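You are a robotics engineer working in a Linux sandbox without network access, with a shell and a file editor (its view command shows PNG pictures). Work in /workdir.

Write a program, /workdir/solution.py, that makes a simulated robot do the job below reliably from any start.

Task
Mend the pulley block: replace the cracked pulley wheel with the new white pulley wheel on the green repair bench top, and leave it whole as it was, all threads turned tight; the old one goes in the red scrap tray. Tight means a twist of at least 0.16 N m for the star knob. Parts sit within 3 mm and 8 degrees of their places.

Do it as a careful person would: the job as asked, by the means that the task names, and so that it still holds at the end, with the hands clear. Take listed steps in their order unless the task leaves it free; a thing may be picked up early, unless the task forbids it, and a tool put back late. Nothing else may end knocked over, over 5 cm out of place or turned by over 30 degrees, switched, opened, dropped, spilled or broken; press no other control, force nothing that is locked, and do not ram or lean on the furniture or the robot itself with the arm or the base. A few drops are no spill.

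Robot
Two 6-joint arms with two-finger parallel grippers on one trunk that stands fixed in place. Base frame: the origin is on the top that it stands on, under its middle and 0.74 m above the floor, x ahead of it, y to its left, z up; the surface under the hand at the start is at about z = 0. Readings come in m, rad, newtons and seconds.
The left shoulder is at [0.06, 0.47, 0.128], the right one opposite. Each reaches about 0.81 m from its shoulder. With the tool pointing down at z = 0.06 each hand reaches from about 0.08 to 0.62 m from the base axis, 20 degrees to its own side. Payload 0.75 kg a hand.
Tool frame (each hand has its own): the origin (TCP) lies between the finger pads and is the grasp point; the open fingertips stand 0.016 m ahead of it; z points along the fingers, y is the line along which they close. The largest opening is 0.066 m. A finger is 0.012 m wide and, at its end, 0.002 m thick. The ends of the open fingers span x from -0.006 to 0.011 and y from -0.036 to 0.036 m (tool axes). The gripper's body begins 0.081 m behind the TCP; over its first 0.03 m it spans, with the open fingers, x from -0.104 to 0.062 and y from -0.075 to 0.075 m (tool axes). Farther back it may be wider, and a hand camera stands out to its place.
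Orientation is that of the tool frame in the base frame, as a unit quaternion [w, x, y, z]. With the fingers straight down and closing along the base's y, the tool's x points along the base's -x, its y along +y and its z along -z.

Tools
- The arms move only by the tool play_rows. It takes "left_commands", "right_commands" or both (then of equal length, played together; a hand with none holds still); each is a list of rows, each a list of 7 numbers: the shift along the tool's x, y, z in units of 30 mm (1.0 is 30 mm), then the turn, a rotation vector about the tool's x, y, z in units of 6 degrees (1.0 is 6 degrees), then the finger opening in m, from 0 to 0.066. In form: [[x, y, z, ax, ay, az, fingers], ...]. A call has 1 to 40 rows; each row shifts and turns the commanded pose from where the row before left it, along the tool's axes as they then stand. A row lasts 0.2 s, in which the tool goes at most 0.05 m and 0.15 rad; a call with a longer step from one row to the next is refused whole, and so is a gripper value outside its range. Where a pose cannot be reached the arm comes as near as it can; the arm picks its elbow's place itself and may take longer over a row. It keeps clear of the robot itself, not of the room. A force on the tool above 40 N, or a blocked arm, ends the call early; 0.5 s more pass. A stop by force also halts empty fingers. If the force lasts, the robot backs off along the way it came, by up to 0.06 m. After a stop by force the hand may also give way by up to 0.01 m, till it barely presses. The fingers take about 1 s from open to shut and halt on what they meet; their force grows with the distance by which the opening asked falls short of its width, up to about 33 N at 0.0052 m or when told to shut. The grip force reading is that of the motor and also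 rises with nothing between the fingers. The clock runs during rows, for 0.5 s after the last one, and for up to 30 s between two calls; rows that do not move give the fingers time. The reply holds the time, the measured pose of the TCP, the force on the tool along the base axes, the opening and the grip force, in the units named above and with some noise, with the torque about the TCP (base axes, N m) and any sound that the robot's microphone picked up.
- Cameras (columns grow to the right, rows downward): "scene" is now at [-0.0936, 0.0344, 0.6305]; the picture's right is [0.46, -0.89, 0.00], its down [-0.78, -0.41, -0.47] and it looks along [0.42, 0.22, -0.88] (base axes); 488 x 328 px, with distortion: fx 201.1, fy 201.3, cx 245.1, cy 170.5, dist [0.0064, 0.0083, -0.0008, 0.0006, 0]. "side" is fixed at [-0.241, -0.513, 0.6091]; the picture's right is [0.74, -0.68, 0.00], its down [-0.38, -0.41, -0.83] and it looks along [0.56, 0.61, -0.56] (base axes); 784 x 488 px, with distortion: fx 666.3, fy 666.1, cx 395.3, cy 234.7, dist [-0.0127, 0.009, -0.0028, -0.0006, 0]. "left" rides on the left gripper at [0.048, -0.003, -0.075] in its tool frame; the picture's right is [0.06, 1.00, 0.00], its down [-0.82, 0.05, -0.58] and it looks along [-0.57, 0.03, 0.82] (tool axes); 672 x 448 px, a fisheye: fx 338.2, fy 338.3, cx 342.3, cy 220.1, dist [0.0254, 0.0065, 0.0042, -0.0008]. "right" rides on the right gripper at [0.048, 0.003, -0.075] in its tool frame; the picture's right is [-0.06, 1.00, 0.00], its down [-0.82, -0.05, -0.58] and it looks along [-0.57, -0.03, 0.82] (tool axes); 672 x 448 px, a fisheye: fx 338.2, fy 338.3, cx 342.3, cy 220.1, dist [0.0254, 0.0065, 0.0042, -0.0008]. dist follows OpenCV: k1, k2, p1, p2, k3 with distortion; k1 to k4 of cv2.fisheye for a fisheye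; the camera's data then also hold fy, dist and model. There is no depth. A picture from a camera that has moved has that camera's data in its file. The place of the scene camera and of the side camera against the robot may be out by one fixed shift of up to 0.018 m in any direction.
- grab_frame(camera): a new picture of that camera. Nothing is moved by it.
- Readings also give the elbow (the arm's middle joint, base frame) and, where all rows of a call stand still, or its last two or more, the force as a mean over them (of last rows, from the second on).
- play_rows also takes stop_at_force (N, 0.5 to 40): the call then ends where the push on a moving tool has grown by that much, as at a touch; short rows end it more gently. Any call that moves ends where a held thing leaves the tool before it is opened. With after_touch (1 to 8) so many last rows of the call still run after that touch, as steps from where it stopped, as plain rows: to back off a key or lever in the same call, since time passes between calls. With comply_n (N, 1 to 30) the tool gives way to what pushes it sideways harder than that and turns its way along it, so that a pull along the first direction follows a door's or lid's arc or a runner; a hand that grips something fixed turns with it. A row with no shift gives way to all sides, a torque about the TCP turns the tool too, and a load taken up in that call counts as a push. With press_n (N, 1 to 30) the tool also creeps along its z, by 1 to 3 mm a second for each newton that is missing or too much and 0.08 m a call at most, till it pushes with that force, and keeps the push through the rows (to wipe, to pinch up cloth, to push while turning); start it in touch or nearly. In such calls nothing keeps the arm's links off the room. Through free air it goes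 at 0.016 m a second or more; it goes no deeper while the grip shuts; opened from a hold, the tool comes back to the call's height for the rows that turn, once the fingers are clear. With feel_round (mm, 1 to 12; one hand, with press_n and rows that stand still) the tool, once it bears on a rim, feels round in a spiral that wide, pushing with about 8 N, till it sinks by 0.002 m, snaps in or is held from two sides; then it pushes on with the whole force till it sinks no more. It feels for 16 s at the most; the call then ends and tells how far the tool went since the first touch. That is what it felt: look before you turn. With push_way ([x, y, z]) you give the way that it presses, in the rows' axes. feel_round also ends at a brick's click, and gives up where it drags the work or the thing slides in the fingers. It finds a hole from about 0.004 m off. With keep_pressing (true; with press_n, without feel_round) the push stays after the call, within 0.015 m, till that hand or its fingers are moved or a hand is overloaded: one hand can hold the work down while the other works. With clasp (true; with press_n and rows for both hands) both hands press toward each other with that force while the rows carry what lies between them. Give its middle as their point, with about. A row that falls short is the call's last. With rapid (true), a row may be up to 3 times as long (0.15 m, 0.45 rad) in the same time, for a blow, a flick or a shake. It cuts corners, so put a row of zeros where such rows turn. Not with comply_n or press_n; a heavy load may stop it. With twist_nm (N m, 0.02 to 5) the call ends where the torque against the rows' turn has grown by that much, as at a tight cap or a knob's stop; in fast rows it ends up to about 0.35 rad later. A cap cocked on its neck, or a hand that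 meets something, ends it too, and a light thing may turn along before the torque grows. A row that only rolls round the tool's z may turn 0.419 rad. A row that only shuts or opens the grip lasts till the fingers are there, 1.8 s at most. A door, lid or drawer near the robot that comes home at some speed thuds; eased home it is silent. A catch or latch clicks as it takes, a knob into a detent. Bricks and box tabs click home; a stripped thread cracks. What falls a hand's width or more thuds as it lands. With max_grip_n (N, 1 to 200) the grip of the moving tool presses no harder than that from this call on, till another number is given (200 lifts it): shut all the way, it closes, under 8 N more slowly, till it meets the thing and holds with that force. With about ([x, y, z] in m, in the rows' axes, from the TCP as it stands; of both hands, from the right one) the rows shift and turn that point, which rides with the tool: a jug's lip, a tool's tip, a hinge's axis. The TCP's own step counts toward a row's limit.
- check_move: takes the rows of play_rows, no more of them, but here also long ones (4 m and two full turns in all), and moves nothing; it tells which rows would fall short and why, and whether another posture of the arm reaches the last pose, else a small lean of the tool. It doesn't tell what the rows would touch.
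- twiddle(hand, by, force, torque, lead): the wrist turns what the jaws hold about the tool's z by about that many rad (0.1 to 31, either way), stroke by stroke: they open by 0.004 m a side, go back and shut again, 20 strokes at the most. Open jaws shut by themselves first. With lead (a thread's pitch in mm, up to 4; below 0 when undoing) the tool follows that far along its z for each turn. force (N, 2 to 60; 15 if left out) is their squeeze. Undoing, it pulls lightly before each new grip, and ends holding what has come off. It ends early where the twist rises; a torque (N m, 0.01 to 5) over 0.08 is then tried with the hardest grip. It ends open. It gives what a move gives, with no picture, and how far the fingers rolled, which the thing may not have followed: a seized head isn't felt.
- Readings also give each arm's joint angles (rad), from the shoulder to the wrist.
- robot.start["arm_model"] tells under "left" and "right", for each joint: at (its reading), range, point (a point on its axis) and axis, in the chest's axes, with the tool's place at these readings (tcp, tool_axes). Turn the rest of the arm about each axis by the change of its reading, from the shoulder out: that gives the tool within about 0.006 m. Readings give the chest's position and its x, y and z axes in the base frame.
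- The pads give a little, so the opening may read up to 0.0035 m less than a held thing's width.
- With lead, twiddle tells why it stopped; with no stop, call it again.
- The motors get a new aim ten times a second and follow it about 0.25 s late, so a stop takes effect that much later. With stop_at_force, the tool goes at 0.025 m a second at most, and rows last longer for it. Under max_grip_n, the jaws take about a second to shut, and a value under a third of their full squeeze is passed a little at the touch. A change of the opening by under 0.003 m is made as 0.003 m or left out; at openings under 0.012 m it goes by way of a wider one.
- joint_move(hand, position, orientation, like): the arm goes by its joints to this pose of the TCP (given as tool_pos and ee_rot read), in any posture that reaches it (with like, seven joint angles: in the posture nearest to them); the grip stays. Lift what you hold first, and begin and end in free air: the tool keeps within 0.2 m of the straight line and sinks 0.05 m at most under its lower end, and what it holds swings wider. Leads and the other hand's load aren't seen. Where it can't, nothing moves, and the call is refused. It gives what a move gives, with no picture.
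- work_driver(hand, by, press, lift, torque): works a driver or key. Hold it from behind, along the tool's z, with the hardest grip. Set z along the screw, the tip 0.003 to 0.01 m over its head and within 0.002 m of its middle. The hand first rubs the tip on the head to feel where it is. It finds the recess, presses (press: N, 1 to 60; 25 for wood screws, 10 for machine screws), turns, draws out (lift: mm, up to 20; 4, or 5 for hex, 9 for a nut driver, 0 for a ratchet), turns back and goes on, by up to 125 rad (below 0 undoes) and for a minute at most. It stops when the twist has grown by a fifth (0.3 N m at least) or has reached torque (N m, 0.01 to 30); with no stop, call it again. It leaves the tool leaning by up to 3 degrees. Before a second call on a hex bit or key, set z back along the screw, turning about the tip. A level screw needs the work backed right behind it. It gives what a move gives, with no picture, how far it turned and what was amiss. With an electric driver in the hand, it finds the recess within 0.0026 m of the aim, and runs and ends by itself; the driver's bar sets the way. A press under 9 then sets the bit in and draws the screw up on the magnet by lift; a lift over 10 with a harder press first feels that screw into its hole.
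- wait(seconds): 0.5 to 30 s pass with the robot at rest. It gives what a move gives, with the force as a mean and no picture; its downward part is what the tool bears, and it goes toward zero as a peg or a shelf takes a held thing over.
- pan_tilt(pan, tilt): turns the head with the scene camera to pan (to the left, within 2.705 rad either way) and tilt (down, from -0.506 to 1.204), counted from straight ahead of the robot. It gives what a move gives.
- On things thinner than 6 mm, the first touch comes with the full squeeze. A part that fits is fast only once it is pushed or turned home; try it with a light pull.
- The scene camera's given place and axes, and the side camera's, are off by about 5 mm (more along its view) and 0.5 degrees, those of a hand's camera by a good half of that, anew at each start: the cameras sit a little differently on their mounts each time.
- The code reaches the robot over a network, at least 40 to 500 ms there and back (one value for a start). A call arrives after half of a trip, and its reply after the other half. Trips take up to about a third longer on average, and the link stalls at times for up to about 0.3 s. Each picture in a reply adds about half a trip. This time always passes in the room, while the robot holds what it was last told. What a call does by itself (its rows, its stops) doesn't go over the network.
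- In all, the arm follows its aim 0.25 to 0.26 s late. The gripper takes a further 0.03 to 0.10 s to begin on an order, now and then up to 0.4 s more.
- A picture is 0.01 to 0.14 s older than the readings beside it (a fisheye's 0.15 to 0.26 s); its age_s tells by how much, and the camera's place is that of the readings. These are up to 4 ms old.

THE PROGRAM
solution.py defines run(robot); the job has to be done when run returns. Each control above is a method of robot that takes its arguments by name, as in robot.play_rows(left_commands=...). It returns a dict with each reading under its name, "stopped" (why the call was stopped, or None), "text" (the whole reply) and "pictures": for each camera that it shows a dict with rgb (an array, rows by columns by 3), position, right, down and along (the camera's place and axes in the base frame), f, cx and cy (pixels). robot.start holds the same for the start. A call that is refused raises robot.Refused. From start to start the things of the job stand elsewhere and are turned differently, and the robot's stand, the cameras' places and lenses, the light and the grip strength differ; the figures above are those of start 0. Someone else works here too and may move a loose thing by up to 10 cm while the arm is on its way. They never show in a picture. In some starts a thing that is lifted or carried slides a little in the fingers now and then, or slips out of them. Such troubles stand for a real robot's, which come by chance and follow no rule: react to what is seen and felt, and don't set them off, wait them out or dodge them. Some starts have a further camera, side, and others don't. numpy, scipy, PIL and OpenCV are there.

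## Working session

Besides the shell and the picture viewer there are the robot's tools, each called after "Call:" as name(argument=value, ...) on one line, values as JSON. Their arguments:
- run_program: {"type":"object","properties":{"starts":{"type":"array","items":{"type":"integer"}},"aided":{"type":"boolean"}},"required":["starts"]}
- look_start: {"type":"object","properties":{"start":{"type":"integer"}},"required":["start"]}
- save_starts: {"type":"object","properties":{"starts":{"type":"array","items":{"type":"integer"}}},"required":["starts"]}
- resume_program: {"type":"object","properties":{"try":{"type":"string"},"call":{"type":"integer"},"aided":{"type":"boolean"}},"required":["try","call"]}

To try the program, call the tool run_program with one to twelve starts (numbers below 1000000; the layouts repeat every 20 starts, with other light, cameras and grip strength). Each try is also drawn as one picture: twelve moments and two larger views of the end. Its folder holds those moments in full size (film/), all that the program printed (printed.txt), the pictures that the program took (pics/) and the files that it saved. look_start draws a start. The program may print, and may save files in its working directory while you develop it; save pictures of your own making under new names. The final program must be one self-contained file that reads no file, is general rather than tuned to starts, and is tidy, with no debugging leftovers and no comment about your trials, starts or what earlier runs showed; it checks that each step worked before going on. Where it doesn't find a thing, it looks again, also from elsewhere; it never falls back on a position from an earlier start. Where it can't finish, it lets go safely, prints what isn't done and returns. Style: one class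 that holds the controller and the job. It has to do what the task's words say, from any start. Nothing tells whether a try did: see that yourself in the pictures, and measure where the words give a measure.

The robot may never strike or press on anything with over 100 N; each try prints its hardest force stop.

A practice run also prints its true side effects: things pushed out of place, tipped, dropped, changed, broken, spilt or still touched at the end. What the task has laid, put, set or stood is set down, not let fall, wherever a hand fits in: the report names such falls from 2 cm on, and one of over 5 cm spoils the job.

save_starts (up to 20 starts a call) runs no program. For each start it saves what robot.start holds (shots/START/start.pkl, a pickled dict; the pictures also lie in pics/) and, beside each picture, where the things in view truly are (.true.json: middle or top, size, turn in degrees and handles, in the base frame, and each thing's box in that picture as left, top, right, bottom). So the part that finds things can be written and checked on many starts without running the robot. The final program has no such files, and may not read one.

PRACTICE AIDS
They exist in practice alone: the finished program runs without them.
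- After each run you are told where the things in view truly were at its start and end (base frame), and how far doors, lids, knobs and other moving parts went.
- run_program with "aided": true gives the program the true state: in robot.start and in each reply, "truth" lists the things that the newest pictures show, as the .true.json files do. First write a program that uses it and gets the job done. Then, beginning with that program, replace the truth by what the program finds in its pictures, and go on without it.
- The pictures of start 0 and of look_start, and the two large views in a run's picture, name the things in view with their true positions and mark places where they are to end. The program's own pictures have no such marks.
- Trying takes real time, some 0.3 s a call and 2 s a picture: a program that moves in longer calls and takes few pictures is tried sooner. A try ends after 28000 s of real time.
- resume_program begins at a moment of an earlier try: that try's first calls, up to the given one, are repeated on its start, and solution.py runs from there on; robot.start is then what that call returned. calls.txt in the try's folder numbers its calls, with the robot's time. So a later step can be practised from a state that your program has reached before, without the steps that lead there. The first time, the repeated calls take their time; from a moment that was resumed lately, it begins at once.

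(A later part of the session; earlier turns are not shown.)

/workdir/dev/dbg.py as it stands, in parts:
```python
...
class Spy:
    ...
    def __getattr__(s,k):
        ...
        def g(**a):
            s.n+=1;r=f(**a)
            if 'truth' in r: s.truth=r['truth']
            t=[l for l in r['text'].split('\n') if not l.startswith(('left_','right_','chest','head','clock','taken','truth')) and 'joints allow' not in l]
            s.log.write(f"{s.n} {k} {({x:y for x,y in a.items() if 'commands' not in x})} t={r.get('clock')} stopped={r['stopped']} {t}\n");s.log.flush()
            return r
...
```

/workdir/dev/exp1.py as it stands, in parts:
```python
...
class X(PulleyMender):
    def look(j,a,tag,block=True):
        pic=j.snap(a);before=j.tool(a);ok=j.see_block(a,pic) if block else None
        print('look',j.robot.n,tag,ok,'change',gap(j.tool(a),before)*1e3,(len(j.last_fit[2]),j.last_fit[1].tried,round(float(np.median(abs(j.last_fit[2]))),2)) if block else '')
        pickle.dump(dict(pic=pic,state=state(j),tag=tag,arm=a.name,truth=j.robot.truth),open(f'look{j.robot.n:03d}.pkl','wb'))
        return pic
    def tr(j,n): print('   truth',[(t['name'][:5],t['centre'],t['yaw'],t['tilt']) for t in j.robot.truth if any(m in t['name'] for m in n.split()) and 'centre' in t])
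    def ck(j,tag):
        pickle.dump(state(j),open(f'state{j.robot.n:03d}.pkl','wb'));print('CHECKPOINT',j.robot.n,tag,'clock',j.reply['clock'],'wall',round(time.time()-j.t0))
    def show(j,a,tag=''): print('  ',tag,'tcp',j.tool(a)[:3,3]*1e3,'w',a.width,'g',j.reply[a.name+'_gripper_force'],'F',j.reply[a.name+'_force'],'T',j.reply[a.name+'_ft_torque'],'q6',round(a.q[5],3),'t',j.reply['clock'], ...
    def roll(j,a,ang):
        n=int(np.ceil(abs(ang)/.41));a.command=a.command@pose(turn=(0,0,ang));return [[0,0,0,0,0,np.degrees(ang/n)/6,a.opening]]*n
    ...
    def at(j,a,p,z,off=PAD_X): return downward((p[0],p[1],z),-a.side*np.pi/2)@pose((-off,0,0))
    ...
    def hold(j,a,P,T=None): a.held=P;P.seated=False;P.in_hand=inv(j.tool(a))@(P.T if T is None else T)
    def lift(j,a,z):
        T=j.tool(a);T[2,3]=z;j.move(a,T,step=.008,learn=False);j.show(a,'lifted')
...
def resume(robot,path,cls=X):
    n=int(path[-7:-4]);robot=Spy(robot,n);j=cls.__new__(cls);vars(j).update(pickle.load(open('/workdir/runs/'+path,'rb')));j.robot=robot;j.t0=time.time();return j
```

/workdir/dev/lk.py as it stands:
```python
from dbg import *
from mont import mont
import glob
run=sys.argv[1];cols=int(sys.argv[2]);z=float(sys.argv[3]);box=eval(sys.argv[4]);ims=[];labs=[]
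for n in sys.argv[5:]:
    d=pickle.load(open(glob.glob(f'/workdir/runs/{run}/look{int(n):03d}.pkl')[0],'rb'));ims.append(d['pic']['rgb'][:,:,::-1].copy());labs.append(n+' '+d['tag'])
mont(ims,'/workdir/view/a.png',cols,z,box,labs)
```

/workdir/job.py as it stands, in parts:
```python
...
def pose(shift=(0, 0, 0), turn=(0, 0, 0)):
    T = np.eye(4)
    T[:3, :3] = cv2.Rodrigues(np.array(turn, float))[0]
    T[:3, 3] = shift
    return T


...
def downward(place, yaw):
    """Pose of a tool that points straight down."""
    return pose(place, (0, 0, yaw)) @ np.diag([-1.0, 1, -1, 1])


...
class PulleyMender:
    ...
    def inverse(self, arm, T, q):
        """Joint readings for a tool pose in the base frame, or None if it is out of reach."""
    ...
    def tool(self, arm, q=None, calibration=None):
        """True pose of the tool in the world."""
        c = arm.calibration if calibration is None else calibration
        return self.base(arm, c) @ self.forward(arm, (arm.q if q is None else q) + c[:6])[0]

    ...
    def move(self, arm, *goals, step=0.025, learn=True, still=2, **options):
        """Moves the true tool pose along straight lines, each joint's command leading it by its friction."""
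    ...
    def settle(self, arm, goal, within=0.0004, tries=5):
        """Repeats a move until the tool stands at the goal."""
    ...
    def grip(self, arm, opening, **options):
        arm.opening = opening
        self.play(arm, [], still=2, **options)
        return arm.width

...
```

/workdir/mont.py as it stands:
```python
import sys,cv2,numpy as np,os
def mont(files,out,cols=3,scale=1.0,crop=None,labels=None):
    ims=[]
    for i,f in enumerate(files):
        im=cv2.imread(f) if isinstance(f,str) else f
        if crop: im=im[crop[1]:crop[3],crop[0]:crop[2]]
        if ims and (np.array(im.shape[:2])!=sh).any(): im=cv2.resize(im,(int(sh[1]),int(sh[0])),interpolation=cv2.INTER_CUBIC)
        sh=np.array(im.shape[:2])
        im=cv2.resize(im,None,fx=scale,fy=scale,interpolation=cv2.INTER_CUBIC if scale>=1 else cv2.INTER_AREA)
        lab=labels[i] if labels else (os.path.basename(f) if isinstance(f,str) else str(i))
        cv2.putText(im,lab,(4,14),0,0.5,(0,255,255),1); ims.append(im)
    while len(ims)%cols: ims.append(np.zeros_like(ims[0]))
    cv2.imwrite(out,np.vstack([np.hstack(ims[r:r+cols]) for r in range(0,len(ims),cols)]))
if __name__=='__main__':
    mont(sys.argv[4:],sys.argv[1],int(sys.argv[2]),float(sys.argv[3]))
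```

View /workdir/view/a.png

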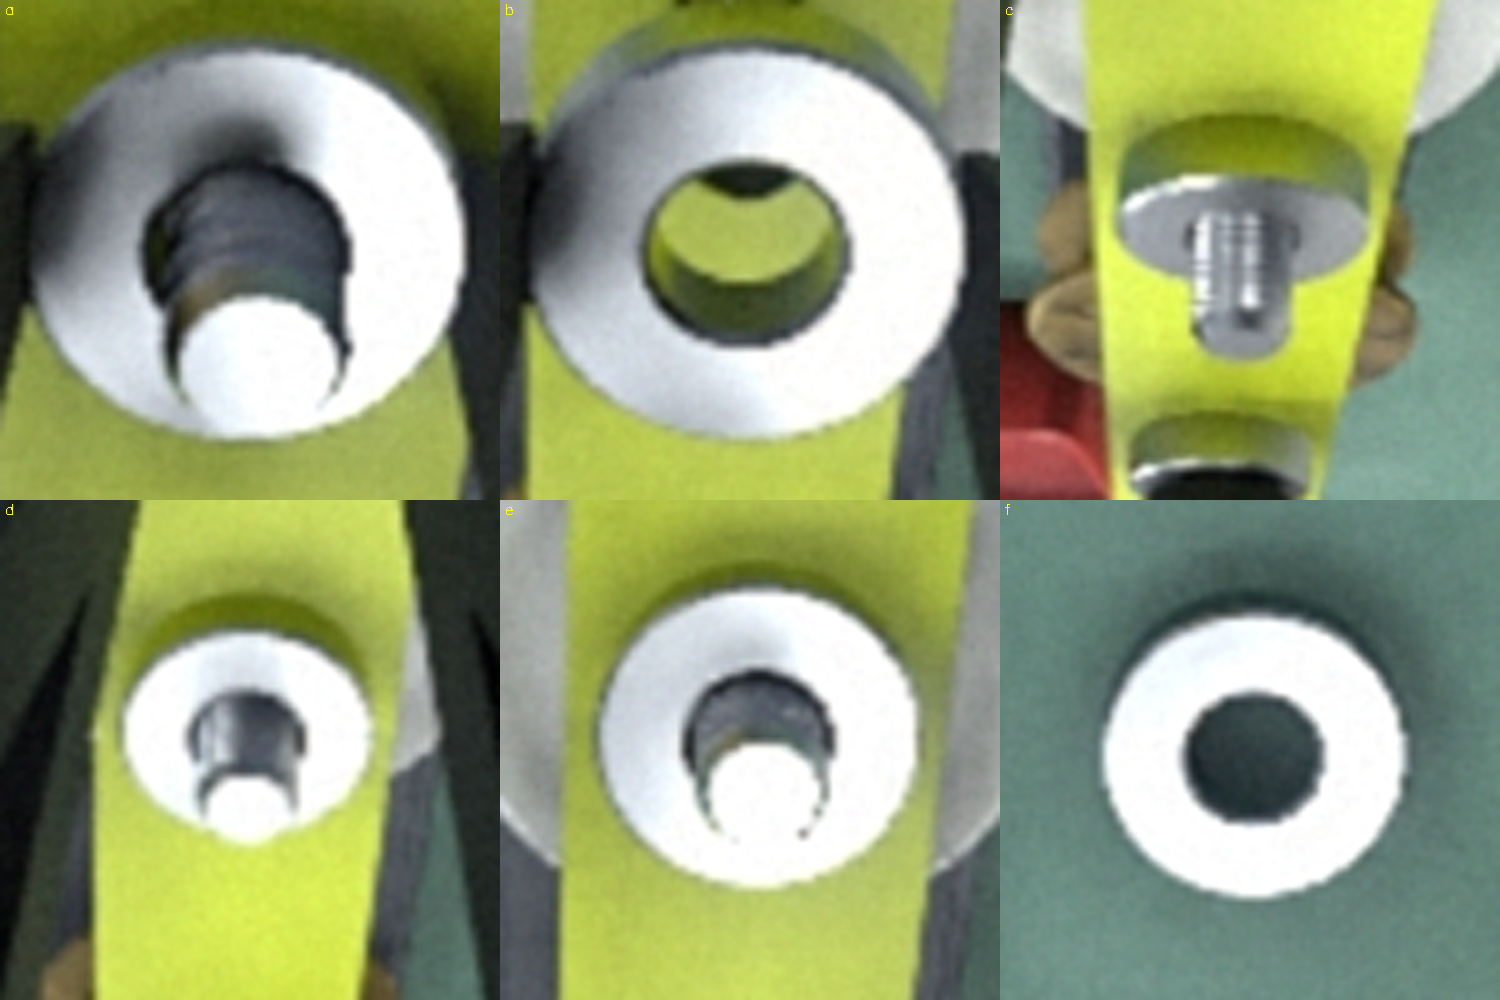

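```bash
cd /workdir
python3 - <<'E'
import pickle
s=pickle.load(open('/workdir/shots/0/start.pkl','rb'));print(s['arm_model']['left']['range'])
E
cat > solution.py <<'E'
import sys; sys.path[:0]=['/workdir','/workdir/dev']
from exp1 import *
def run(robot):
    j=resume(robot,'005_start0/state013.pkl');a=j.arms['left'];k='knobB'
    P=j.parts[k];a.opening=.05;G=j.at(a,P.T[:2,3],.095,0)
    j.move(a,pose((0,0,.04))@G);j.settle(a,pose((0,0,.04))@G);j.look(a,'over knob');j.move(a,G,step=.01);j.show(a,'at knob');j.look(a,'at knob')
    S=5*np.pi/3;sg=-a.side
    first=round((-a.side*S/2-a.q[5])*sg/(np.pi/3))*np.pi/3
    j.rows(a,j.roll(a,first));j.show(a,'wound')
    def up(d): a.command=a.command@pose((0,0,-d));return [[0,0,-d/.03,0,0,0,a.opening]]
    def fast(ang):
        n=int(np.ceil(abs(ang)/1.2));a.command=a.command@pose(turn=(0,0,ang));return [[0,0,0,0,0,np.degrees(ang/n)/6,a.opening]]*n
    def still(n=1): return [[0]*6+[a.opening]]*n
    for i in range(6):
        a.opening=.029;rows=still()+j.roll(a,-S)+still()
        j.rows(a,rows,max_grip_n=15 if i<2 else 200);j.show(a,'stroke')
        a.opening=.048
        if i<3: j.rows(a,still()+up(.00125)+j.roll(a,S))
        else:
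            rows=still()+up(.00125);c=a.command
            try: j.rows(a,rows+fast(S)+still(),rapid=True)
            except robot.Refused as e: print(e);a.command=c;j.rows(a,rows+j.roll(a,S))
        j.show(a,'back')
    j.look(a,'5 turns',False);j.tr('knob axle')
    a.opening=.029;j.rows(a,still(),max_grip_n=15);j.ck('five')
    turned=5
    for i in range(10):
        if i==5:
            a.opening=.048;j.rows(a,still()+up(.00125)+j.roll(a,S));a.opening=.029;j.rows(a,still())
        j.rows(a,j.roll(a,-np.pi/3)+still());turned+=1/6;j.show(a,'turned %.2f'%turned)
        G=j.tool(a);j.move(a,pose((0,0,.005))@G,step=.003,learn=False);j.show(a,'pull');j.look(a,'pull',False);j.tr('knob axle')
        z=max(t['centre'][2] for t in j.robot.truth if 'knob' in t['name']);za=[t for t in j.robot.truth if 'axle' in t['name']][0]
        if z>.0955 and za['centre'][2]<.0475 and za['tilt']==0: break
        j.move(a,G,step=.003,learn=False)
    j.hold(a,P,pose((0,0,z-.0845))@P.T);j.lift(a,.125);j.look(a,'lifted knob');j.tr('knob axle');j.ck('off')
E
```

```text
[[-3.05433, 3.05433], [-1.81514, 1.22173], [0.0, 0.0], [0.03491, 3.10669], [-3.05433, 3.05433], [-1.8326, 2.19911], [-3.05433, 3.05433]]
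```

Call:
resume_program(try="005_start0", call=13, aided=true)

```text
start 0: the program ran to its end; ended at 126 s after 58 calls; force stops 0; side effects: pb knob is still touched; picture: runs/006_start0/film.png
truly, at the start (base frame, m): white pulley wheel middle [0.25, 0.101, 0.037], turned -90.0 degrees; white pulley wheel middle [0.175, 0.279, 0.009], turned 71.0 degrees; cover plate middle [0.25, 0.058, 0.058], turned -90.0 degrees; thick washer middle [0.25, 0.101, 0.066], turned -90.0 degrees; thick washer middle [0.25, 0.015, 0.066], turned -90.0 degrees; star knob middle [0.25, 0.101, 0.084], turned -90.0 degrees; star knob middle [0.25, 0.015, 0.084], turned -90.0 degrees; cracked pulley wheel middle [0.25, 0.015, 0.037], turned -90.0 degrees; red scrap tray top [0.174, -0.145, 0.004], turned -79.0 degrees; axle plate middle [0.25, 0.058, 0.047], turned -90.0 degrees; pulley leaflet middle [0.513, -0.055, 0.133], turned -86.0 degrees; red scrap tray middle [0.174, -0.145, 0.016], turned -79.0 degrees; tap body middle [0.318, -0.312, 0.032], turned -90.0 degrees; valve stem middle [0.23, -0.287, 0.041], turned -90.0 degrees; valve stem middle [0.23, -0.332, 0.041], turned -90.0 degrees; black gasket middle [0.23, -0.374, 0.039], turned -90.0 degrees
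truly, at the end (base frame, m): white pulley wheel middle [0.25, 0.101, 0.037], turned -90.0 degrees; white pulley wheel middle [0.175, 0.279, 0.009], turned 71.0 degrees; cover plate middle [0.25, 0.058, 0.058], turned -90.0 degrees; thick washer middle [0.25, 0.101, 0.066], turned -90.0 degrees; thick washer middle [0.25, 0.015, 0.066], turned -90.0 degrees; star knob middle [0.251, 0.101, 0.112], turned -31.0 degrees; star knob middle [0.25, 0.015, 0.084], turned -90.0 degrees; cracked pulley wheel middle [0.25, 0.015, 0.037], turned -90.0 degrees; red scrap tray top [0.174, -0.145, 0.004], turned -79.0 degrees; axle plate middle [0.25, 0.058, 0.047], turned -90.0 degrees; valve stem middle [0.23, -0.287, 0.041], turned -90.0 degrees; valve stem middle [0.23, -0.332, 0.041], turned -90.0 degrees; tap body middle [0.318, -0.312, 0.032], turned -90.0 degrees; black gasket middle [0.23, -0.374, 0.039], turned -90.0 degrees; red scrap tray middle [0.174, -0.145, 0.016], turned -79.0 degrees; black gasket middle [0.23, -0.416, 0.039], turned -90.0 degrees
50 tcp [ -1.82  43.42 100.7 ] w 0.0347 g 12.8 F [2.6, -5.7, -1.5] T [0.11, 0.1, -0.06] q6 0.595 t 99.6 145
   pull tcp [ -2.51  44.1  101.52] w 0.0347 g 13.1 F [0.0, -2.5, -13.7] T [-0.21, -0.18, -0.05] q6 0.595 t 101.0 149
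look 51 pull None change [0. 0. 0. 0. 0. 0.] 
   truth [('star ', [0.247, 0.102, 0.093], 89.0, 2), ('star ', [0.248, 0.016, 0.086], -90.0, 2), ('axle ', [0.249, 0.058, 0.048], -90.0, 2)]
   turned 5.67 tcp [ -1.08  43.12 101.07] w 0.0347 g 12.1 F [4.0, -8.8, -2.9] T [0.12, 0.05, -0.1] q6 1.642 t 104.0 160
   pull tcp [ -1.66  43.83 102.06] w 0.0347 g 12.2 F [-0.8, -1.1, -14.6] T [-0.15, -0.18, -0.05] q6 1.642 t 105.4 164
look 55 pull None change [0. 0. 0. 0. 0. 0.] 
   truth [('star ', [0.249, 0.102, 0.094], 149.0, 1), ('star ', [0.249, 0.016, 0.086], -90.0, 1), ('axle ', [0.249, 0.058, 0.048], -90.0, 1)]
   turned 5.83 tcp [ -1.1   43.02 101.92] w 0.0347 g 12.8 F [2.6, -5.4, -5.1] T [-0.01, 0.01, -0.07] q6 2.688 t 108.1 173
   pull tcp [ -1.69  43.85 103.49] w 0.0347 g 12.6 F [-1.7, 0.4, -13.6] T [-0.12, -0.15, -0.08] q6 2.688 t 109.5 176
look 59 pull None change [0. 0. 0. 0. 0. 0.] 
   truth [('star ', [0.248, 0.102, 0.094], -151.0, 1), ('star ', [0.248, 0.016, 0.087], -90.0, 1), ('axle ', [0.249, 0.058, 0.049], -90.0, 1)]
   turned 6.00 tcp [ -0.89  43.1  105.66] w 0.0347 g 12.9 F [2.4, -6.0, -1.1] T [0.24, 0.1, -0.04] q6 -1.501 t 118.5 194
   pull tcp [ -1.49  43.75 107.25] w 0.0347 g 12.8 F [-0.7, -0.4, -9.5] T [-0.16, -0.14, -0.06] q6 -1.501 t 119.9 199
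look 65 pull None change [0. 0. 0. 0. 0. 0.] 
   truth [('star ', [0.249, 0.102, 0.095], -91.0, 1), ('star ', [0.249, 0.016, 0.086], -90.0, 1), ('axle ', [0.249, 0.058, 0.049], -90.0, 1)]
   turned 6.17 tcp [ -0.62  43.33 106.64] w 0.0347 g 12.3 F [2.2, -5.2, -0.6] T [0.02, 0.02, 0.01] q6 -0.445 t 122.7 207
   pull tcp [ -0.52  43.43 110.33] w 0.0347 g 12.8 F [-0.5, -0.3, -4.4] T [-0.12, -0.06, 0.0] q6 -0.447 t 124.1 211
look 69 pull None change [0. 0. 0. 0. 0. 0.] 
   truth [('star ', [0.249, 0.102, 0.098], -31.0, 0), ('star ', [0.25, 0.015, 0.084], -90.0, 0), ('axle ', [0.25, 0.058, 0.047], -90.0, 0)]
   lifted tcp [  0.78  43.25 124.79] w 0.0347 g 12.5 F [-0.1, -0.4, -3.7] T [-0.11, -0.07, -0.01] q6 -0.449 t 125.7 214
look 71 lifted knob True change [ 0.12 -0.15 -0.03  0.36  0.51  0.04] (218, 222, 0.2)
   truth [('star ', [0.251, 0.101, 0.112], -31.0, 0), ('star ', [0.25, 0.015, 0.084], -90.0, 0), ('axle ', [0.25, 0.058, 0.047], -90.0, 0)]
CHECKPOINT 71 off clock 125.7 wall 216
```

```bash
cd /workdir; head -32 runs/006_start0/printed.txt | cut -c1-200; cut -c1-250 runs/006_start0/texts.txt | head -30;  cd dev; python3 lk.py 006_start0 2 2 "(150,60,550,300)" 17 19 69 71; ls ../runs/006_start0
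```

```text
look 20 over knob True change [-0.16 -0.11 -0.13  0.28 -0.27  0.09] (311, 317, 0.15)
   at knob tcp [ 0.24 41.72 95.87] w 0.05 g 0.2 F [0.1, -1.4, 2.2] T [0.13, 0.07, 0.04] q6 -0.447 t 35.6 10
look 22 at knob True change [-0.1  -0.14 -0.09  0.32 -0.07 -0.23] (258, 263, 0.15)
   wound tcp [-0.27 42.05 93.63] w 0.05 g 0.0 F [0.2, -0.6, 1.0] T [0.1, -0.03, -0.04] q6 -2.539 t 37.7 13
   stroke tcp [-0.06 41.96 94.47] w 0.0347 g 12.4 F [-1.0, 0.9, 5.3] T [-0.12, 0.2, -0.04] q6 2.69 t 42.1 24
   back tcp [ 0.6  42.63 93.91] w 0.0479 g 0.0 F [-0.5, -0.8, 1.0] T [0.03, 0.03, 0.0] q6 -2.534 t 46.7 29
   stroke tcp [ 0.02 42.5  94.6 ] w 0.0347 g 12.7 F [0.1, 0.6, 2.9] T [-0.16, 0.26, -0.01] q6 2.691 t 51.1 40
   back tcp [ 0.6  42.8  94.46] w 0.0479 g 0.1 F [0.5, -2.0, 0.6] T [0.03, -0.01, 0.01] q6 -2.536 t 54.9 45
   stroke tcp [-0.33 42.53 95.59] w 0.0344 g 32.2 F [0.1, 1.6, 3.2] T [-0.1, 0.36, -0.04] q6 2.688 t 58.9 57
   back tcp [ 0.12 42.84 95.54] w 0.0484 g 0.0 F [1.2, -2.1, 0.6] T [0.11, 0.06, 0.0] q6 -2.536 t 63.2 62
   stroke tcp [-0.55 42.85 96.5 ] w 0.0344 g 31.6 F [-1.1, 1.7, 1.4] T [-0.22, 0.13, -0.04] q6 2.683 t 67.7 71
row 3 steps farther than a row can; nothing moved
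   back tcp [ 0.49 43.52 96.37] w 0.0484 g 0.1 F [-0.6, 0.7, -0.1] T [0.07, 0.05, -0.02] q6 -2.531 t 71.5 75
   stroke tcp [-0.23 43.   97.49] w 0.0344 g 32.1 F [-1.1, 3.3, -0.4] T [-0.32, 0.15, -0.04] q6 2.69 t 76.0 85
row 3 steps farther than a row can; nothing moved
   back tcp [ 0.09 43.31 97.58] w 0.0484 g 0.0 F [-0.7, 0.8, -0.5] T [-0.02, 0.0, 0.02] q6 -2.536 t 79.8 88
   stroke tcp [-0.61 43.18 98.69] w 0.0344 g 31.9 F [-1.7, 2.1, 1.8] T [-0.18, 0.22, -0.1] q6 2.684 t 84.2 98
row 3 steps farther than a row can; nothing moved
   back tcp [ 0.1  43.48 98.75] w 0.0484 g 0.1 F [1.2, -1.7, -0.5] T [0.01, -0.05, -0.02] q6 -2.532 t 88.1 102
look 39 5 turns None change [0. 0. 0. 0. 0. 0.] 
   truth [('star ', [0.25, 0.101, 0.092], -92.0, 0), ('star ', [0.25, 0.015, 0.084], -90.0, 0), ('axle ', [0.25, 0.058, 0.047], -90.0, 0)]
CHECKPOINT 40 five clock 89.9 wall 107
   turned 5.17 tcp [-0.03 42.93 98.92] w 0.0349 g 12.4 F [0.7, -0.4, 0.6] T [0.02, 0.0, -0.02] q6 -1.497 t 91.3 112
   pull tcp [-2.26 43.02 99.93] w 0.0349 g 12.9 F [-1.2, -0.5, -13.3] T [-0.13, -0.14, -0.07] q6 -1.496 t 92.7 116
look 43 pull None change [0. 0. 0. 0. 0. 0.] 
   truth [('star ', [0.248, 0.101, 0.093], -32.0, 1), ('star ', [0.248, 0.015, 0.085], -90.0, 1), ('axle ', [0.249, 0.058, 0.048], -90.0, 1)]
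   turned 5.33 tcp [-0.98 43.37 99.88] w 0.0347 g 12.9 F [3.5, -6.1, 0.6] T [0.13, 0.32, -0.01] q6 -0.45 t 95.4 129
   pull tcp [ -2.2   43.45 101.53] w 0.0347 g 12.1 F [-0.2, -4.7, -12.6] T [0.03, -0.06, 0.02] q6 -0.449 t 96.8 134
look 47 pull None change [0. 0. 0. 0. 0. 0.] 
   truth [('star ', [0.248, 0.101, 0.094], 29.0, 1), ('star ', [0.248, 0.015, 0.086], -90.0, 1), ('axle ', [0.249, 0.058, 0.049], -90.0, 1)]
   turned 5.50 tcp [ -1.82  43.42 100.7 ] w 0.0347 g 12.8 F [2.6, -5.7, -1.5] T [0.11, 0.1, -0.06] q6 0.595 t 99.6 145
   pull tcp [ -2.51  44.1  101.52] w 0.0347 g 13.1 F [0.0, -2.5, -13.7] T [-0.21, -0.18, -0.05] q6 0.595 t 101.0 149
14 play_rows {} t=28.4 stopped=None []
15 play_rows {} t=29.4 stopped=None []
16 play_rows {} t=30.4 stopped=None []
17 play_rows {} t=31.4 stopped=None []
18 play_rows {} t=32.4 stopped=None []
19 play_rows {} t=33.4 stopped=None []
20 grab_frame {'camera': 'left'} t=None stopped=None []
21 play_rows {} t=35.6 stopped=None []
22 grab_frame {'camera': 'left'} t=None stopped=None []
23 play_rows {} t=37.7 stopped=None []
24 play_rows {'max_grip_n': 15} t=42.1 stopped=None []
25 play_rows {} t=46.7 stopped=None []
26 play_rows {'max_grip_n': 15} t=51.1 stopped=None []
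27 play_rows {} t=54.9 stopped=None []
28 play_rows {'max_grip_n': 200} t=58.9 stopped=None []
29 play_rows {} t=63.2 stopped=None []
30 play_rows {'max_grip_n': 200} t=67.7 stopped=None []
32 play_rows {} t=71.5 stopped=None []
33 play_rows {'max_grip_n': 200} t=76.0 stopped=None []
35 play_rows {} t=79.8 stopped=None []
36 play_rows {'max_grip_n': 200} t=84.2 stopped=None []
38 play_rows {} t=88.1 stopped=None []
39 grab_frame {'camera': 'left'} t=None stopped=None []
40 play_rows {'max_grip_n': 15} t=89.9 stopped=None []
41 play_rows {} t=91.3 stopped=None []
42 play_rows {} t=92.7 stopped=None []
43 grab_frame {'camera': 'left'} t=None stopped=None []
44 play_rows {} t=94.0 stopped=None []
45 play_rows {} t=95.4 stopped=None []
46 play_rows {} t=96.8 stopped=None []
calls.txt
film
film.png
look020.pkl
look022.pkl
look039.pkl
look043.pkl
look047.pkl
look051.pkl
look055.pkl
look059.pkl
look065.pkl
look069.pkl
look071.pkl
pics
printed.txt
solution.py
state040.pkl
state071.pkl
texts.txtTraceback (most recent call last):
  File "/workdir/dev/lk.py", line 6, in <module>
    d=pickle.load(open(glob.glob(f'/workdir/runs/{run}/look{int(n):03d}.pkl')[0],'rb'));ims.append(d['pic']['rgb'][:,:,::-1].copy());labs.append(n+' '+d['tag'])
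                       ~~~~~~~~~~~~~~~~~~~~~~~~~~~~~~~~~~~~~~~~~~~~~~~~~~~~~~^^^
IndexError: list index out of range
```

```bash
cd /workdir; tail -5 runs/006_start0/calls.txt; head -20 runs/006_start0/calls.txt | cut -c1-120
cat > solution.py <<'E'
import sys; sys.path[:0]=['/workdir','/workdir/dev']
from exp1 import *
def run(robot):
    j=resume(robot,'006_start0/state071.pkl');a=j.arms['left'];k='knobB';P=j.parts[k]
    S=5*np.pi/3
    def up(d): a.command=a.command@pose((0,0,-d));return [[0,0,-d/.03,0,0,0,a.opening]]
    def still(n=1): return [[0]*6+[a.opening]]*n
    print(P.in_hand[:3,3])
    h=P.in_hand[2,3]
    G=lambda z: downward((0,AXLE_Y,z+h),-np.pi/2-np.pi*1.0)
    T=j.tool(a);j.rows(a,j.roll(a,-(2.6-a.q[5]))+still());j.show(a,'wound')
    yaw=np.arctan2(-j.tool(a)[1,0],-j.tool(a)[0,0]);G=lambda z: downward((0,AXLE_Y,z+h),yaw)
    j.settle(a,G(.088));j.show(a,'over');j.look(a,'over');j.tr('knob')
    for z in (.083,.081,.079,.077):
        j.move(a,G(z),step=.003,learn=False);j.show(a,f'down {z}')
    j.look(a,'sat',False);j.tr('knob axle')
    for i in range(5):
        j.rows(a,j.roll(a,np.pi/3)+still(2));j.show(a,'turn');
    j.look(a,'turned',False);j.tr('knob axle');j.ck('started')
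    for i in range(6):
        a.opening=.048;j.rows(a,still()+(up(.001) if i==0 else up(-.00125))+j.roll(a,-S));j.show(a,'back')
        a.opening=.029;j.rows(a,still()+j.roll(a,S)+still(),twist_nm=.12);j.show(a,'stroke');print(j.reply['stopped'])
        if j.reply['stopped']: break
        if i in(0,3,5): j.look(a,'turned',False);j.tr('knob axle')
    j.ck('nearly')
E
```

```text
64 122.7 s play_rows
65 124.1 s play_rows
66 124.2 s grab_frame
67 125.7 s play_rows
68 125.7 s grab_frame
1 5.7 s play_rows
2 9.7 s play_rows
3 9.8 s grab_frame
4 14.2 s play_rows
5 14.2 s grab_frame
6 18.6 s play_rows
7 20.3 s play_rows
8 20.4 s grab_frame
9 22.4 s play_rows
10 24.6 s play_rows
11 24.7 s grab_frame
12 27.0 s play_rows
13 27.1 s grab_frame
14 28.4 s play_rows
15 29.4 s play_rows
16 30.4 s play_rows
17 31.4 s play_rows
18 32.4 s play_rows
19 33.4 s play_rows
20 33.5 s grab_frame
```

Call:
resume_program(try="006_start0", call=71, aided=true)

```text
refused: call: 1 to 68 in that try
```

```bash
cd /workdir; sed -i 's/s.n+=1;r=f(\*\*a)/r=f(**a);s.n+=1/' dev/dbg.py; cp runs/006_start0/state071.pkl runs/006_start0/state068.pkl; sed -i 's/state071/state068/' solution.py
```

```text
(no output)
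```

Call:
resume_program(try="006_start0", call=68, aided=true)

```text
start 0: the program ran to its end; ended at 205 s after 33 calls; force stops 0; side effects: pb knob is still touched; picture: runs/007_start0/film.png
truly, at the start (base frame, m): white pulley wheel middle [0.25, 0.101, 0.037], turned -90.0 degrees; white pulley wheel middle [0.175, 0.279, 0.009], turned 71.0 degrees; cover plate middle [0.25, 0.058, 0.058], turned -90.0 degrees; thick washer middle [0.25, 0.101, 0.066], turned -90.0 degrees; thick washer middle [0.25, 0.015, 0.066], turned -90.0 degrees; star knob middle [0.25, 0.101, 0.084], turned -90.0 degrees; star knob middle [0.25, 0.015, 0.084], turned -90.0 degrees; cracked pulley wheel middle [0.25, 0.015, 0.037], turned -90.0 degrees; red scrap tray top [0.174, -0.145, 0.004], turned -79.0 degrees; axle plate middle [0.25, 0.058, 0.047], turned -90.0 degrees; pulley leaflet middle [0.513, -0.055, 0.133], turned -86.0 degrees; red scrap tray middle [0.174, -0.145, 0.016], turned -79.0 degrees; tap body middle [0.318, -0.312, 0.032], turned -90.0 degrees; valve stem middle [0.23, -0.287, 0.041], turned -90.0 degrees; valve stem middle [0.23, -0.332, 0.041], turned -90.0 degrees; black gasket middle [0.23, -0.374, 0.039], turned -90.0 degrees
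truly, at the end (base frame, m): white pulley wheel middle [0.25, 0.101, 0.037], turned -90.0 degrees; white pulley wheel middle [0.175, 0.279, 0.009], turned 71.0 degrees; cover plate middle [0.249, 0.058, 0.058], turned -90.0 degrees; thick washer middle [0.25, 0.101, 0.066], turned -90.0 degrees; thick washer middle [0.249, 0.015, 0.066], turned -90.0 degrees; star knob middle [0.25, 0.101, 0.084], turned -153.0 degrees; star knob middle [0.25, 0.015, 0.084], turned -90.0 degrees; cracked pulley wheel middle [0.249, 0.015, 0.037], turned -90.0 degrees; red scrap tray top [0.174, -0.145, 0.004], turned -79.0 degrees; axle plate middle [0.25, 0.058, 0.047], turned -90.0 degrees; valve stem middle [0.23, -0.287, 0.041], turned -90.0 degrees; valve stem middle [0.23, -0.332, 0.041], turned -90.0 degrees; tap body middle [0.318, -0.312, 0.032], turned -90.0 degrees; black gasket middle [0.23, -0.374, 0.039], turned -90.0 degrees; red scrap tray middle [0.174, -0.145, 0.016], turned -79.0 degrees; black gasket middle [0.23, -0.416, 0.039], turned -90.0 degrees
47 g 12.3 F [-0.6, 1.6, 11.7] T [0.14, 0.25, 0.08] q6 -0.534 t 143.7 36
   turn tcp [  0.93  42.3  105.06] w 0.0347 g 12.7 F [-0.5, 0.9, 8.5] T [0.12, 0.21, 0.06] q6 -1.581 t 145.3 39
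   turn tcp [  0.83  42.03 104.85] w 0.0347 g 12.9 F [1.4, -1.4, 11.0] T [0.04, 0.21, 0.06] q6 -2.63 t 146.9 43
look 86 turned None change [0. 0. 0. 0. 0. 0.] 
   truth [('star ', [0.25, 0.1, 0.092], -155.0, 0), ('star ', [0.25, 0.014, 0.084], -90.0, 0), ('axle ', [0.25, 0.057, 0.047], -90.0, 0)]
CHECKPOINT 86 started clock 146.9 wall 44
   back tcp [ -0.24  42.57 102.24] w 0.0479 g 0.0 F [1.5, -1.7, 1.5] T [0.1, 0.04, 0.01] q6 2.594 t 151.6 48
   stroke tcp [  0.08  42.76 100.77] w 0.0347 g 12.0 F [-0.4, 1.4, 0.8] T [-0.23, 0.04, 0.09] q6 -2.627 t 156.4 60
None
look 89 turned None change [0. 0. 0. 0. 0. 0.] 
   truth [('star ', [0.25, 0.101, 0.091], -94.0, 0), ('star ', [0.25, 0.015, 0.084], -90.0, 0), ('axle ', [0.25, 0.058, 0.047], -90.0, 0)]
   back tcp [  0.15  42.8  100.42] w 0.0479 g 0.1 F [-0.5, -0.3, 0.5] T [0.03, 0.01, -0.04] q6 2.594 t 160.4 66
   stroke tcp [ 0.33 42.93 99.26] w 0.0347 g 15.8 F [-1.3, 1.4, 0.3] T [-0.16, 0.02, 0.07] q6 -2.628 t 167.2 90
None
   back tcp [ 0.25 42.28 98.96] w 0.0477 g 0.0 F [1.7, -1.6, 0.8] T [-0.04, -0.04, -0.01] q6 2.588 t 170.9 95
   stroke tcp [ 0.15 43.22 97.62] w 0.0347 g 16.2 F [0.6, -1.8, 1.4] T [0.09, 0.02, 0.01] q6 -2.632 t 175.8 113
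None
   back tcp [ 0.11 43.08 97.46] w 0.0479 g 0.0 F [0.5, -1.3, 0.2] T [-0.05, -0.05, -0.02] q6 2.588 t 179.5 118
   stroke tcp [ 0.29 43.45 95.74] w 0.0347 g 16.4 F [-0.2, 0.7, 0.2] T [-0.11, 0.04, 0.06] q6 -2.625 t 186.3 142
None
look 96 turned None change [0. 0. 0. 0. 0. 0.] 
   truth [('star ', [0.25, 0.101, 0.087], 87.0, 0), ('star ', [0.25, 0.015, 0.084], -90.0, 0), ('axle ', [0.25, 0.058, 0.047], -90.0, 0)]
   back tcp [ 0.18 43.46 95.62] w 0.0479 g 0.1 F [-1.9, 2.7, -0.4] T [-0.16, -0.02, 0.04] q6 2.594 t 190.3 150
   stroke tcp [ 0.39 43.19 94.46] w 0.0347 g 16.0 F [1.0, 0.0, -0.1] T [-0.03, -0.11, 0.02] q6 -2.632 t 194.9 166
None
   back tcp [ 0.17 43.06 94.15] w 0.0479 g 0.0 F [-0.9, 1.1, -0.9] T [-0.1, -0.1, -0.01] q6 2.592 t 198.7 172
   stroke tcp [ 0.18 43.35 93.08] w 0.0347 g 15.6 F [1.3, -2.7, -0.6] T [0.1, -0.01, 0.01] q6 -2.63 t 204.7 186
None
look 101 turned None change [0. 0. 0. 0. 0. 0.] 
   truth [('star ', [0.25, 0.101, 0.084], -153.0, 0), ('star ', [0.25, 0.015, 0.084], -90.0, 0), ('axle ', [0.25, 0.058, 0.047], -90.0, 0)]
CHECKPOINT 101 nearly clock 204.7 wall 188
```

```bash
cd /workdir; ls runs; cut -c1-200 runs/007_start0/printed.txt; grep -v '\[\]$' runs/007_start0/texts.txt | cut -c1-250
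```

```text
002_start0
003_start0
003_start4
003_start8
004_start0
005_start0
006_start0
007_start0
[-0.    0.    0.03]
   wound tcp [  1.16  42.84 126.32] w 0.0347 g 12.4 F [3.1, -5.4, -1.7] T [0.12, 0.07, 0.01] q6 2.601 t 128.0 3
   over tcp [ -1.18  42.83 113.04] w 0.0347 g 13.3 F [-0.6, 1.5, 0.1] T [-0.08, 0.04, 0.03] q6 2.609 t 133.1 10
look 75 over True change [ 0.08  0.11 -0.05  1.11  1.01 -0.63] (134, 135, 0.15)
   truth [('star ', [0.248, 0.101, 0.1], 144.0, 1), ('star ', [0.25, 0.015, 0.084], -90.0, 0)]
   down 0.083 tcp [  0.25  41.93 110.4 ] w 0.0347 g 12.2 F [0.2, -0.8, 2.4] T [0.07, 0.07, -0.01] q6 2.602 t 134.7 14
   down 0.081 tcp [  0.17  42.26 106.59] w 0.0347 g 12.6 F [-0.1, -0.6, 4.4] T [0.04, 0.21, 0.0] q6 2.601 t 136.1 18
   down 0.079 tcp [  0.53  42.15 106.34] w 0.0347 g 12.4 F [0.2, -0.6, 9.7] T [0.13, 0.19, 0.0] q6 2.601 t 137.3 22
   down 0.077 tcp [  0.51  42.26 106.24] w 0.0347 g 12.3 F [-0.1, 1.4, 13.2] T [0.11, 0.23, 0.01] q6 2.601 t 138.7 24
look 80 sat None change [0. 0. 0. 0. 0. 0.] 
   truth [('star ', [0.25, 0.1, 0.093], 145.0, 0), ('star ', [0.25, 0.014, 0.084], -90.0, 0), ('axle ', [0.25, 0.057, 0.047], -90.0, 0)]
   turn tcp [  0.42  42.31 106.05] w 0.0347 g 12.4 F [0.3, 1.2, 11.7] T [0.13, 0.17, 0.07] q6 1.557 t 140.5 29
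   turn tcp [  0.57  42.64 105.93] w 0.0347 g 12.4 F [-0.6, 1.5, 8.9] T [-0.04, 0.17, 0.06] q6 0.511 t 142.1 32
   turn tcp [  0.71  42.54 105.62] w 0.0347 g 12.3 F [-0.6, 1.6, 11.7] T [0.14, 0.25, 0.08] q6 -0.534 t 143.7 36
   turn tcp [  0.93  42.3  105.06] w 0.0347 g 12.7 F [-0.5, 0.9, 8.5] T [0.12, 0.21, 0.06] q6 -1.581 t 145.3 39
   turn tcp [  0.83  42.03 104.85] w 0.0347 g 12.9 F [1.4, -1.4, 11.0] T [0.04, 0.21, 0.06] q6 -2.63 t 146.9 43
look 86 turned None change [0. 0. 0. 0. 0. 0.] 
   truth [('star ', [0.25, 0.1, 0.092], -155.0, 0), ('star ', [0.25, 0.014, 0.084], -90.0, 0), ('axle ', [0.25, 0.057, 0.047], -90.0, 0)]
CHECKPOINT 86 started clock 146.9 wall 44
   back tcp [ -0.24  42.57 102.24] w 0.0479 g 0.0 F [1.5, -1.7, 1.5] T [0.1, 0.04, 0.01] q6 2.594 t 151.6 48
   stroke tcp [  0.08  42.76 100.77] w 0.0347 g 12.0 F [-0.4, 1.4, 0.8] T [-0.23, 0.04, 0.09] q6 -2.627 t 156.4 60
None
look 89 turned None change [0. 0. 0. 0. 0. 0.] 
   truth [('star ', [0.25, 0.101, 0.091], -94.0, 0), ('star ', [0.25, 0.015, 0.084], -90.0, 0), ('axle ', [0.25, 0.058, 0.047], -90.0, 0)]
   back tcp [  0.15  42.8  100.42] w 0.0479 g 0.1 F [-0.5, -0.3, 0.5] T [0.03, 0.01, -0.04] q6 2.594 t 160.4 66
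   stroke tcp [ 0.33 42.93 99.26] w 0.0347 g 15.8 F [-1.3, 1.4, 0.3] T [-0.16, 0.02, 0.07] q6 -2.628 t 167.2 90
None
   back tcp [ 0.25 42.28 98.96] w 0.0477 g 0.0 F [1.7, -1.6, 0.8] T [-0.04, -0.04, -0.01] q6 2.588 t 170.9 95
   stroke tcp [ 0.15 43.22 97.62] w 0.0347 g 16.2 F [0.6, -1.8, 1.4] T [0.09, 0.02, 0.01] q6 -2.632 t 175.8 113
None
   back tcp [ 0.11 43.08 97.46] w 0.0479 g 0.0 F [0.5, -1.3, 0.2] T [-0.05, -0.05, -0.02] q6 2.588 t 179.5 118
   stroke tcp [ 0.29 43.45 95.74] w 0.0347 g 16.4 F [-0.2, 0.7, 0.2] T [-0.11, 0.04, 0.06] q6 -2.625 t 186.3 142
None
look 96 turned None change [0. 0. 0. 0. 0. 0.] 
   truth [('star ', [0.25, 0.101, 0.087], 87.0, 0), ('star ', [0.25, 0.015, 0.084], -90.0, 0), ('axle ', [0.25, 0.058, 0.047], -90.0, 0)]
   back tcp [ 0.18 43.46 95.62] w 0.0479 g 0.1 F [-1.9, 2.7, -0.4] T [-0.16, -0.02, 0.04] q6 2.594 t 190.3 150
   stroke tcp [ 0.39 43.19 94.46] w 0.0347 g 16.0 F [1.0, 0.0, -0.1] T [-0.03, -0.11, 0.02] q6 -2.632 t 194.9 166
None
   back tcp [ 0.17 43.06 94.15] w 0.0479 g 0.0 F [-0.9, 1.1, -0.9] T [-0.1, -0.1, -0.01] q6 2.592 t 198.7 172
   stroke tcp [ 0.18 43.35 93.08] w 0.0347 g 15.6 F [1.3, -2.7, -0.6] T [0.1, -0.01, 0.01] q6 -2.63 t 204.7 186
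None
look 101 turned None change [0. 0. 0. 0. 0. 0.] 
   truth [('star ', [0.25, 0.101, 0.084], -153.0, 0), ('star ', [0.25, 0.015, 0.084], -90.0, 0), ('axle ', [0.25, 0.058, 0.047], -90.0, 0)]
CHECKPOINT 101 nearly clock 204.7 wall 188
```

```bash
cd /workdir; cat > solution.py <<'E'
import sys; sys.path[:0]=['/workdir','/workdir/dev']
from exp1 import *
def run(robot):
    j=resume(robot,'007_start0/state101.pkl');a=j.arms['left'];k='knobB';P=j.parts[k]
    S=5*np.pi/3
    def up(d): a.command=a.command@pose((0,0,-d));return [[0,0,-d/.03,0,0,0,a.opening]]
    def still(n=1): return [[0]*6+[a.opening]]*n
    a.opening=.048;j.rows(a,still()+up(.001)+j.roll(a,-S));j.show(a,'back')
    a.opening=.029;j.rows(a,still(),max_grip_n=200);j.ck('gripped')
    def rep():
        qc=j.inverse(a,a.command,a.q);print('cmd q6 %.3f q6 %.3f lag %.1f mrad Tz %.2f w %.4f'%(qc[5],a.q[5],(a.q[5]-qc[5])*1e3,j.reply['left_ft_torque'][2],a.width),[l for l in j.reply['text'].split('\n') if not l.startswith(('left_','right_','chest','head','clock','truth'))])
    for i in range(45):
        j.rows(a,j.roll(a,.2 if i<3 else .06 if i<35 else .15)+still(1));rep()
        if j.reply['stopped'] or 'crack' in j.reply['text'].split('truth')[0]: break
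        if i%8==7: j.look(a,'t',False);j.tr('knob axle')
    j.look(a,'t',False);j.tr('knob axle')
E
```

```text
(no output)
```

Call:
resume_program(try="007_start0", call=101, aided=true)

```text
start 0: the program ran to its end; ended at 244 s after 36 calls; force stops 0; side effects: pb knob is still touched; picture: runs/008_start0/film.png
truly, at the start (base frame, m): white pulley wheel middle [0.25, 0.101, 0.037], turned -90.0 degrees; white pulley wheel middle [0.175, 0.279, 0.009], turned 71.0 degrees; cover plate middle [0.25, 0.058, 0.058], turned -90.0 degrees; thick washer middle [0.25, 0.101, 0.066], turned -90.0 degrees; thick washer middle [0.25, 0.015, 0.066], turned -90.0 degrees; star knob middle [0.25, 0.101, 0.084], turned -90.0 degrees; star knob middle [0.25, 0.015, 0.084], turned -90.0 degrees; cracked pulley wheel middle [0.25, 0.015, 0.037], turned -90.0 degrees; red scrap tray top [0.174, -0.145, 0.004], turned -79.0 degrees; axle plate middle [0.25, 0.058, 0.047], turned -90.0 degrees; pulley leaflet middle [0.513, -0.055, 0.133], turned -86.0 degrees; red scrap tray middle [0.174, -0.145, 0.016], turned -79.0 degrees; tap body middle [0.318, -0.312, 0.032], turned -90.0 degrees; valve stem middle [0.23, -0.287, 0.041], turned -90.0 degrees; valve stem middle [0.23, -0.332, 0.041], turned -90.0 degrees; black gasket middle [0.23, -0.374, 0.039], turned -90.0 degrees
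truly, at the end (base frame, m): white pulley wheel middle [0.241, 0.101, 0.042], turned -97.0 degrees; white pulley wheel middle [0.175, 0.279, 0.009], turned 71.0 degrees; cover plate middle [0.233, 0.058, 0.062], turned -90.0 degrees; thick washer middle [0.23, 0.102, 0.069], turned -90.0 degrees; thick washer middle [0.23, 0.016, 0.069], turned -91.0 degrees; star knob middle [0.224, 0.102, 0.086], turned 142.0 degrees; star knob middle [0.223, 0.016, 0.087], turned -90.0 degrees; cracked pulley wheel middle [0.241, 0.015, 0.043], turned -89.0 degrees; red scrap tray top [0.174, -0.145, 0.004], turned -79.0 degrees; axle plate middle [0.238, 0.058, 0.052], turned -90.0 degrees; valve stem middle [0.23, -0.287, 0.041], turned -90.0 degrees; valve stem middle [0.23, -0.332, 0.041], turned -90.0 degrees; tap body middle [0.318, -0.312, 0.032], turned -90.0 degrees; black gasket middle [0.23, -0.374, 0.039], turned -90.0 degrees; red scrap tray middle [0.174, -0.145, 0.016], turned -79.0 degrees; black gasket middle [0.23, -0.416, 0.039], turned -90.0 degrees
4.189, -1.745]"]
cmd q6 1.218 q6 1.377 lag 159.3 mrad Tz 1.44 w 0.0360 ["left joints allow a turn about the tool's z of: [4.189, -1.745]"]
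look 121 t None change [0. 0. 0. 0. 0. 0.] 
   truth [('star ', [0.25, 0.101, 0.084], 143.0, 0), ('star ', [0.249, 0.015, 0.085], -90.0, 0), ('axle ', [0.25, 0.058, 0.047], -90.0, 0)]
cmd q6 1.158 q6 1.328 lag 170.1 mrad Tz 1.57 w 0.0367 ["left joints allow a turn about the tool's z of: [4.189, -1.745]"]
cmd q6 1.098 q6 1.225 lag 126.8 mrad Tz 1.14 w 0.0380 ["left joints allow a turn about the tool's z of: [4.014, -1.92]"]
cmd q6 1.038 q6 1.159 lag 121.1 mrad Tz 1.06 w 0.0385 ["left joints allow a turn about the tool's z of: [4.014, -1.92]"]
cmd q6 0.978 q6 1.087 lag 108.9 mrad Tz 0.99 w 0.0389 ["left joints allow a turn about the tool's z of: [4.014, -2.094]"]
cmd q6 0.918 q6 1.019 lag 100.8 mrad Tz 0.97 w 0.0391 ["left joints allow a turn about the tool's z of: [3.84, -2.094]"]
cmd q6 0.858 q6 0.892 lag 33.9 mrad Tz 0.34 w 0.0364 ["left joints allow a turn about the tool's z of: [3.84, -2.094]"]
cmd q6 0.798 q6 0.845 lag 47.0 mrad Tz 0.42 w 0.0356 ["left joints allow a turn about the tool's z of: [3.84, -2.269]"]
cmd q6 0.738 q6 0.796 lag 58.0 mrad Tz 0.49 w 0.0349 ["left joints allow a turn about the tool's z of: [3.665, -2.269]"]
look 130 t None change [0. 0. 0. 0. 0. 0.] 
   truth [('star ', [0.238, 0.102, 0.087], 143.0, 10), ('star ', [0.238, 0.016, 0.088], -90.0, 10), ('axle ', [0.244, 0.058, 0.05], -90.0, 10)]
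cmd q6 0.678 q6 0.744 lag 66.0 mrad Tz 0.62 w 0.0340 ["left joints allow a turn about the tool's z of: [3.665, -2.269]"]
cmd q6 0.618 q6 0.700 lag 81.8 mrad Tz 0.76 w 0.0337 ["left joints allow a turn about the tool's z of: [3.665, -2.443]"]
cmd q6 0.558 q6 0.646 lag 87.9 mrad Tz 0.80 w 0.0331 ["left joints allow a turn about the tool's z of: [3.491, -2.443]"]
cmd q6 0.498 q6 0.597 lag 98.7 mrad Tz 0.84 w 0.0329 ["left joints allow a turn about the tool's z of: [3.491, -2.443]"]
cmd q6 0.438 q6 0.518 lag 80.0 mrad Tz 0.75 w 0.0329 ["left joints allow a turn about the tool's z of: [3.491, -2.618]"]
cmd q6 0.378 q6 0.412 lag 34.0 mrad Tz 0.11 w 0.0293 ["left joints allow a turn about the tool's z of: [3.316, -2.618]", 'stopped in row 2 (left hand): the held thing left the tool; the commanded pose is now the measured one']
look 137 t None change [0. 0. 0. 0. 0. 0.] 
   truth [('star ', [0.224, 0.102, 0.086], 142.0, 22), ('star ', [0.223, 0.016, 0.087], -90.0, 22), ('axle ', [0.237, 0.058, 0.052], -90.0, 22)]
```

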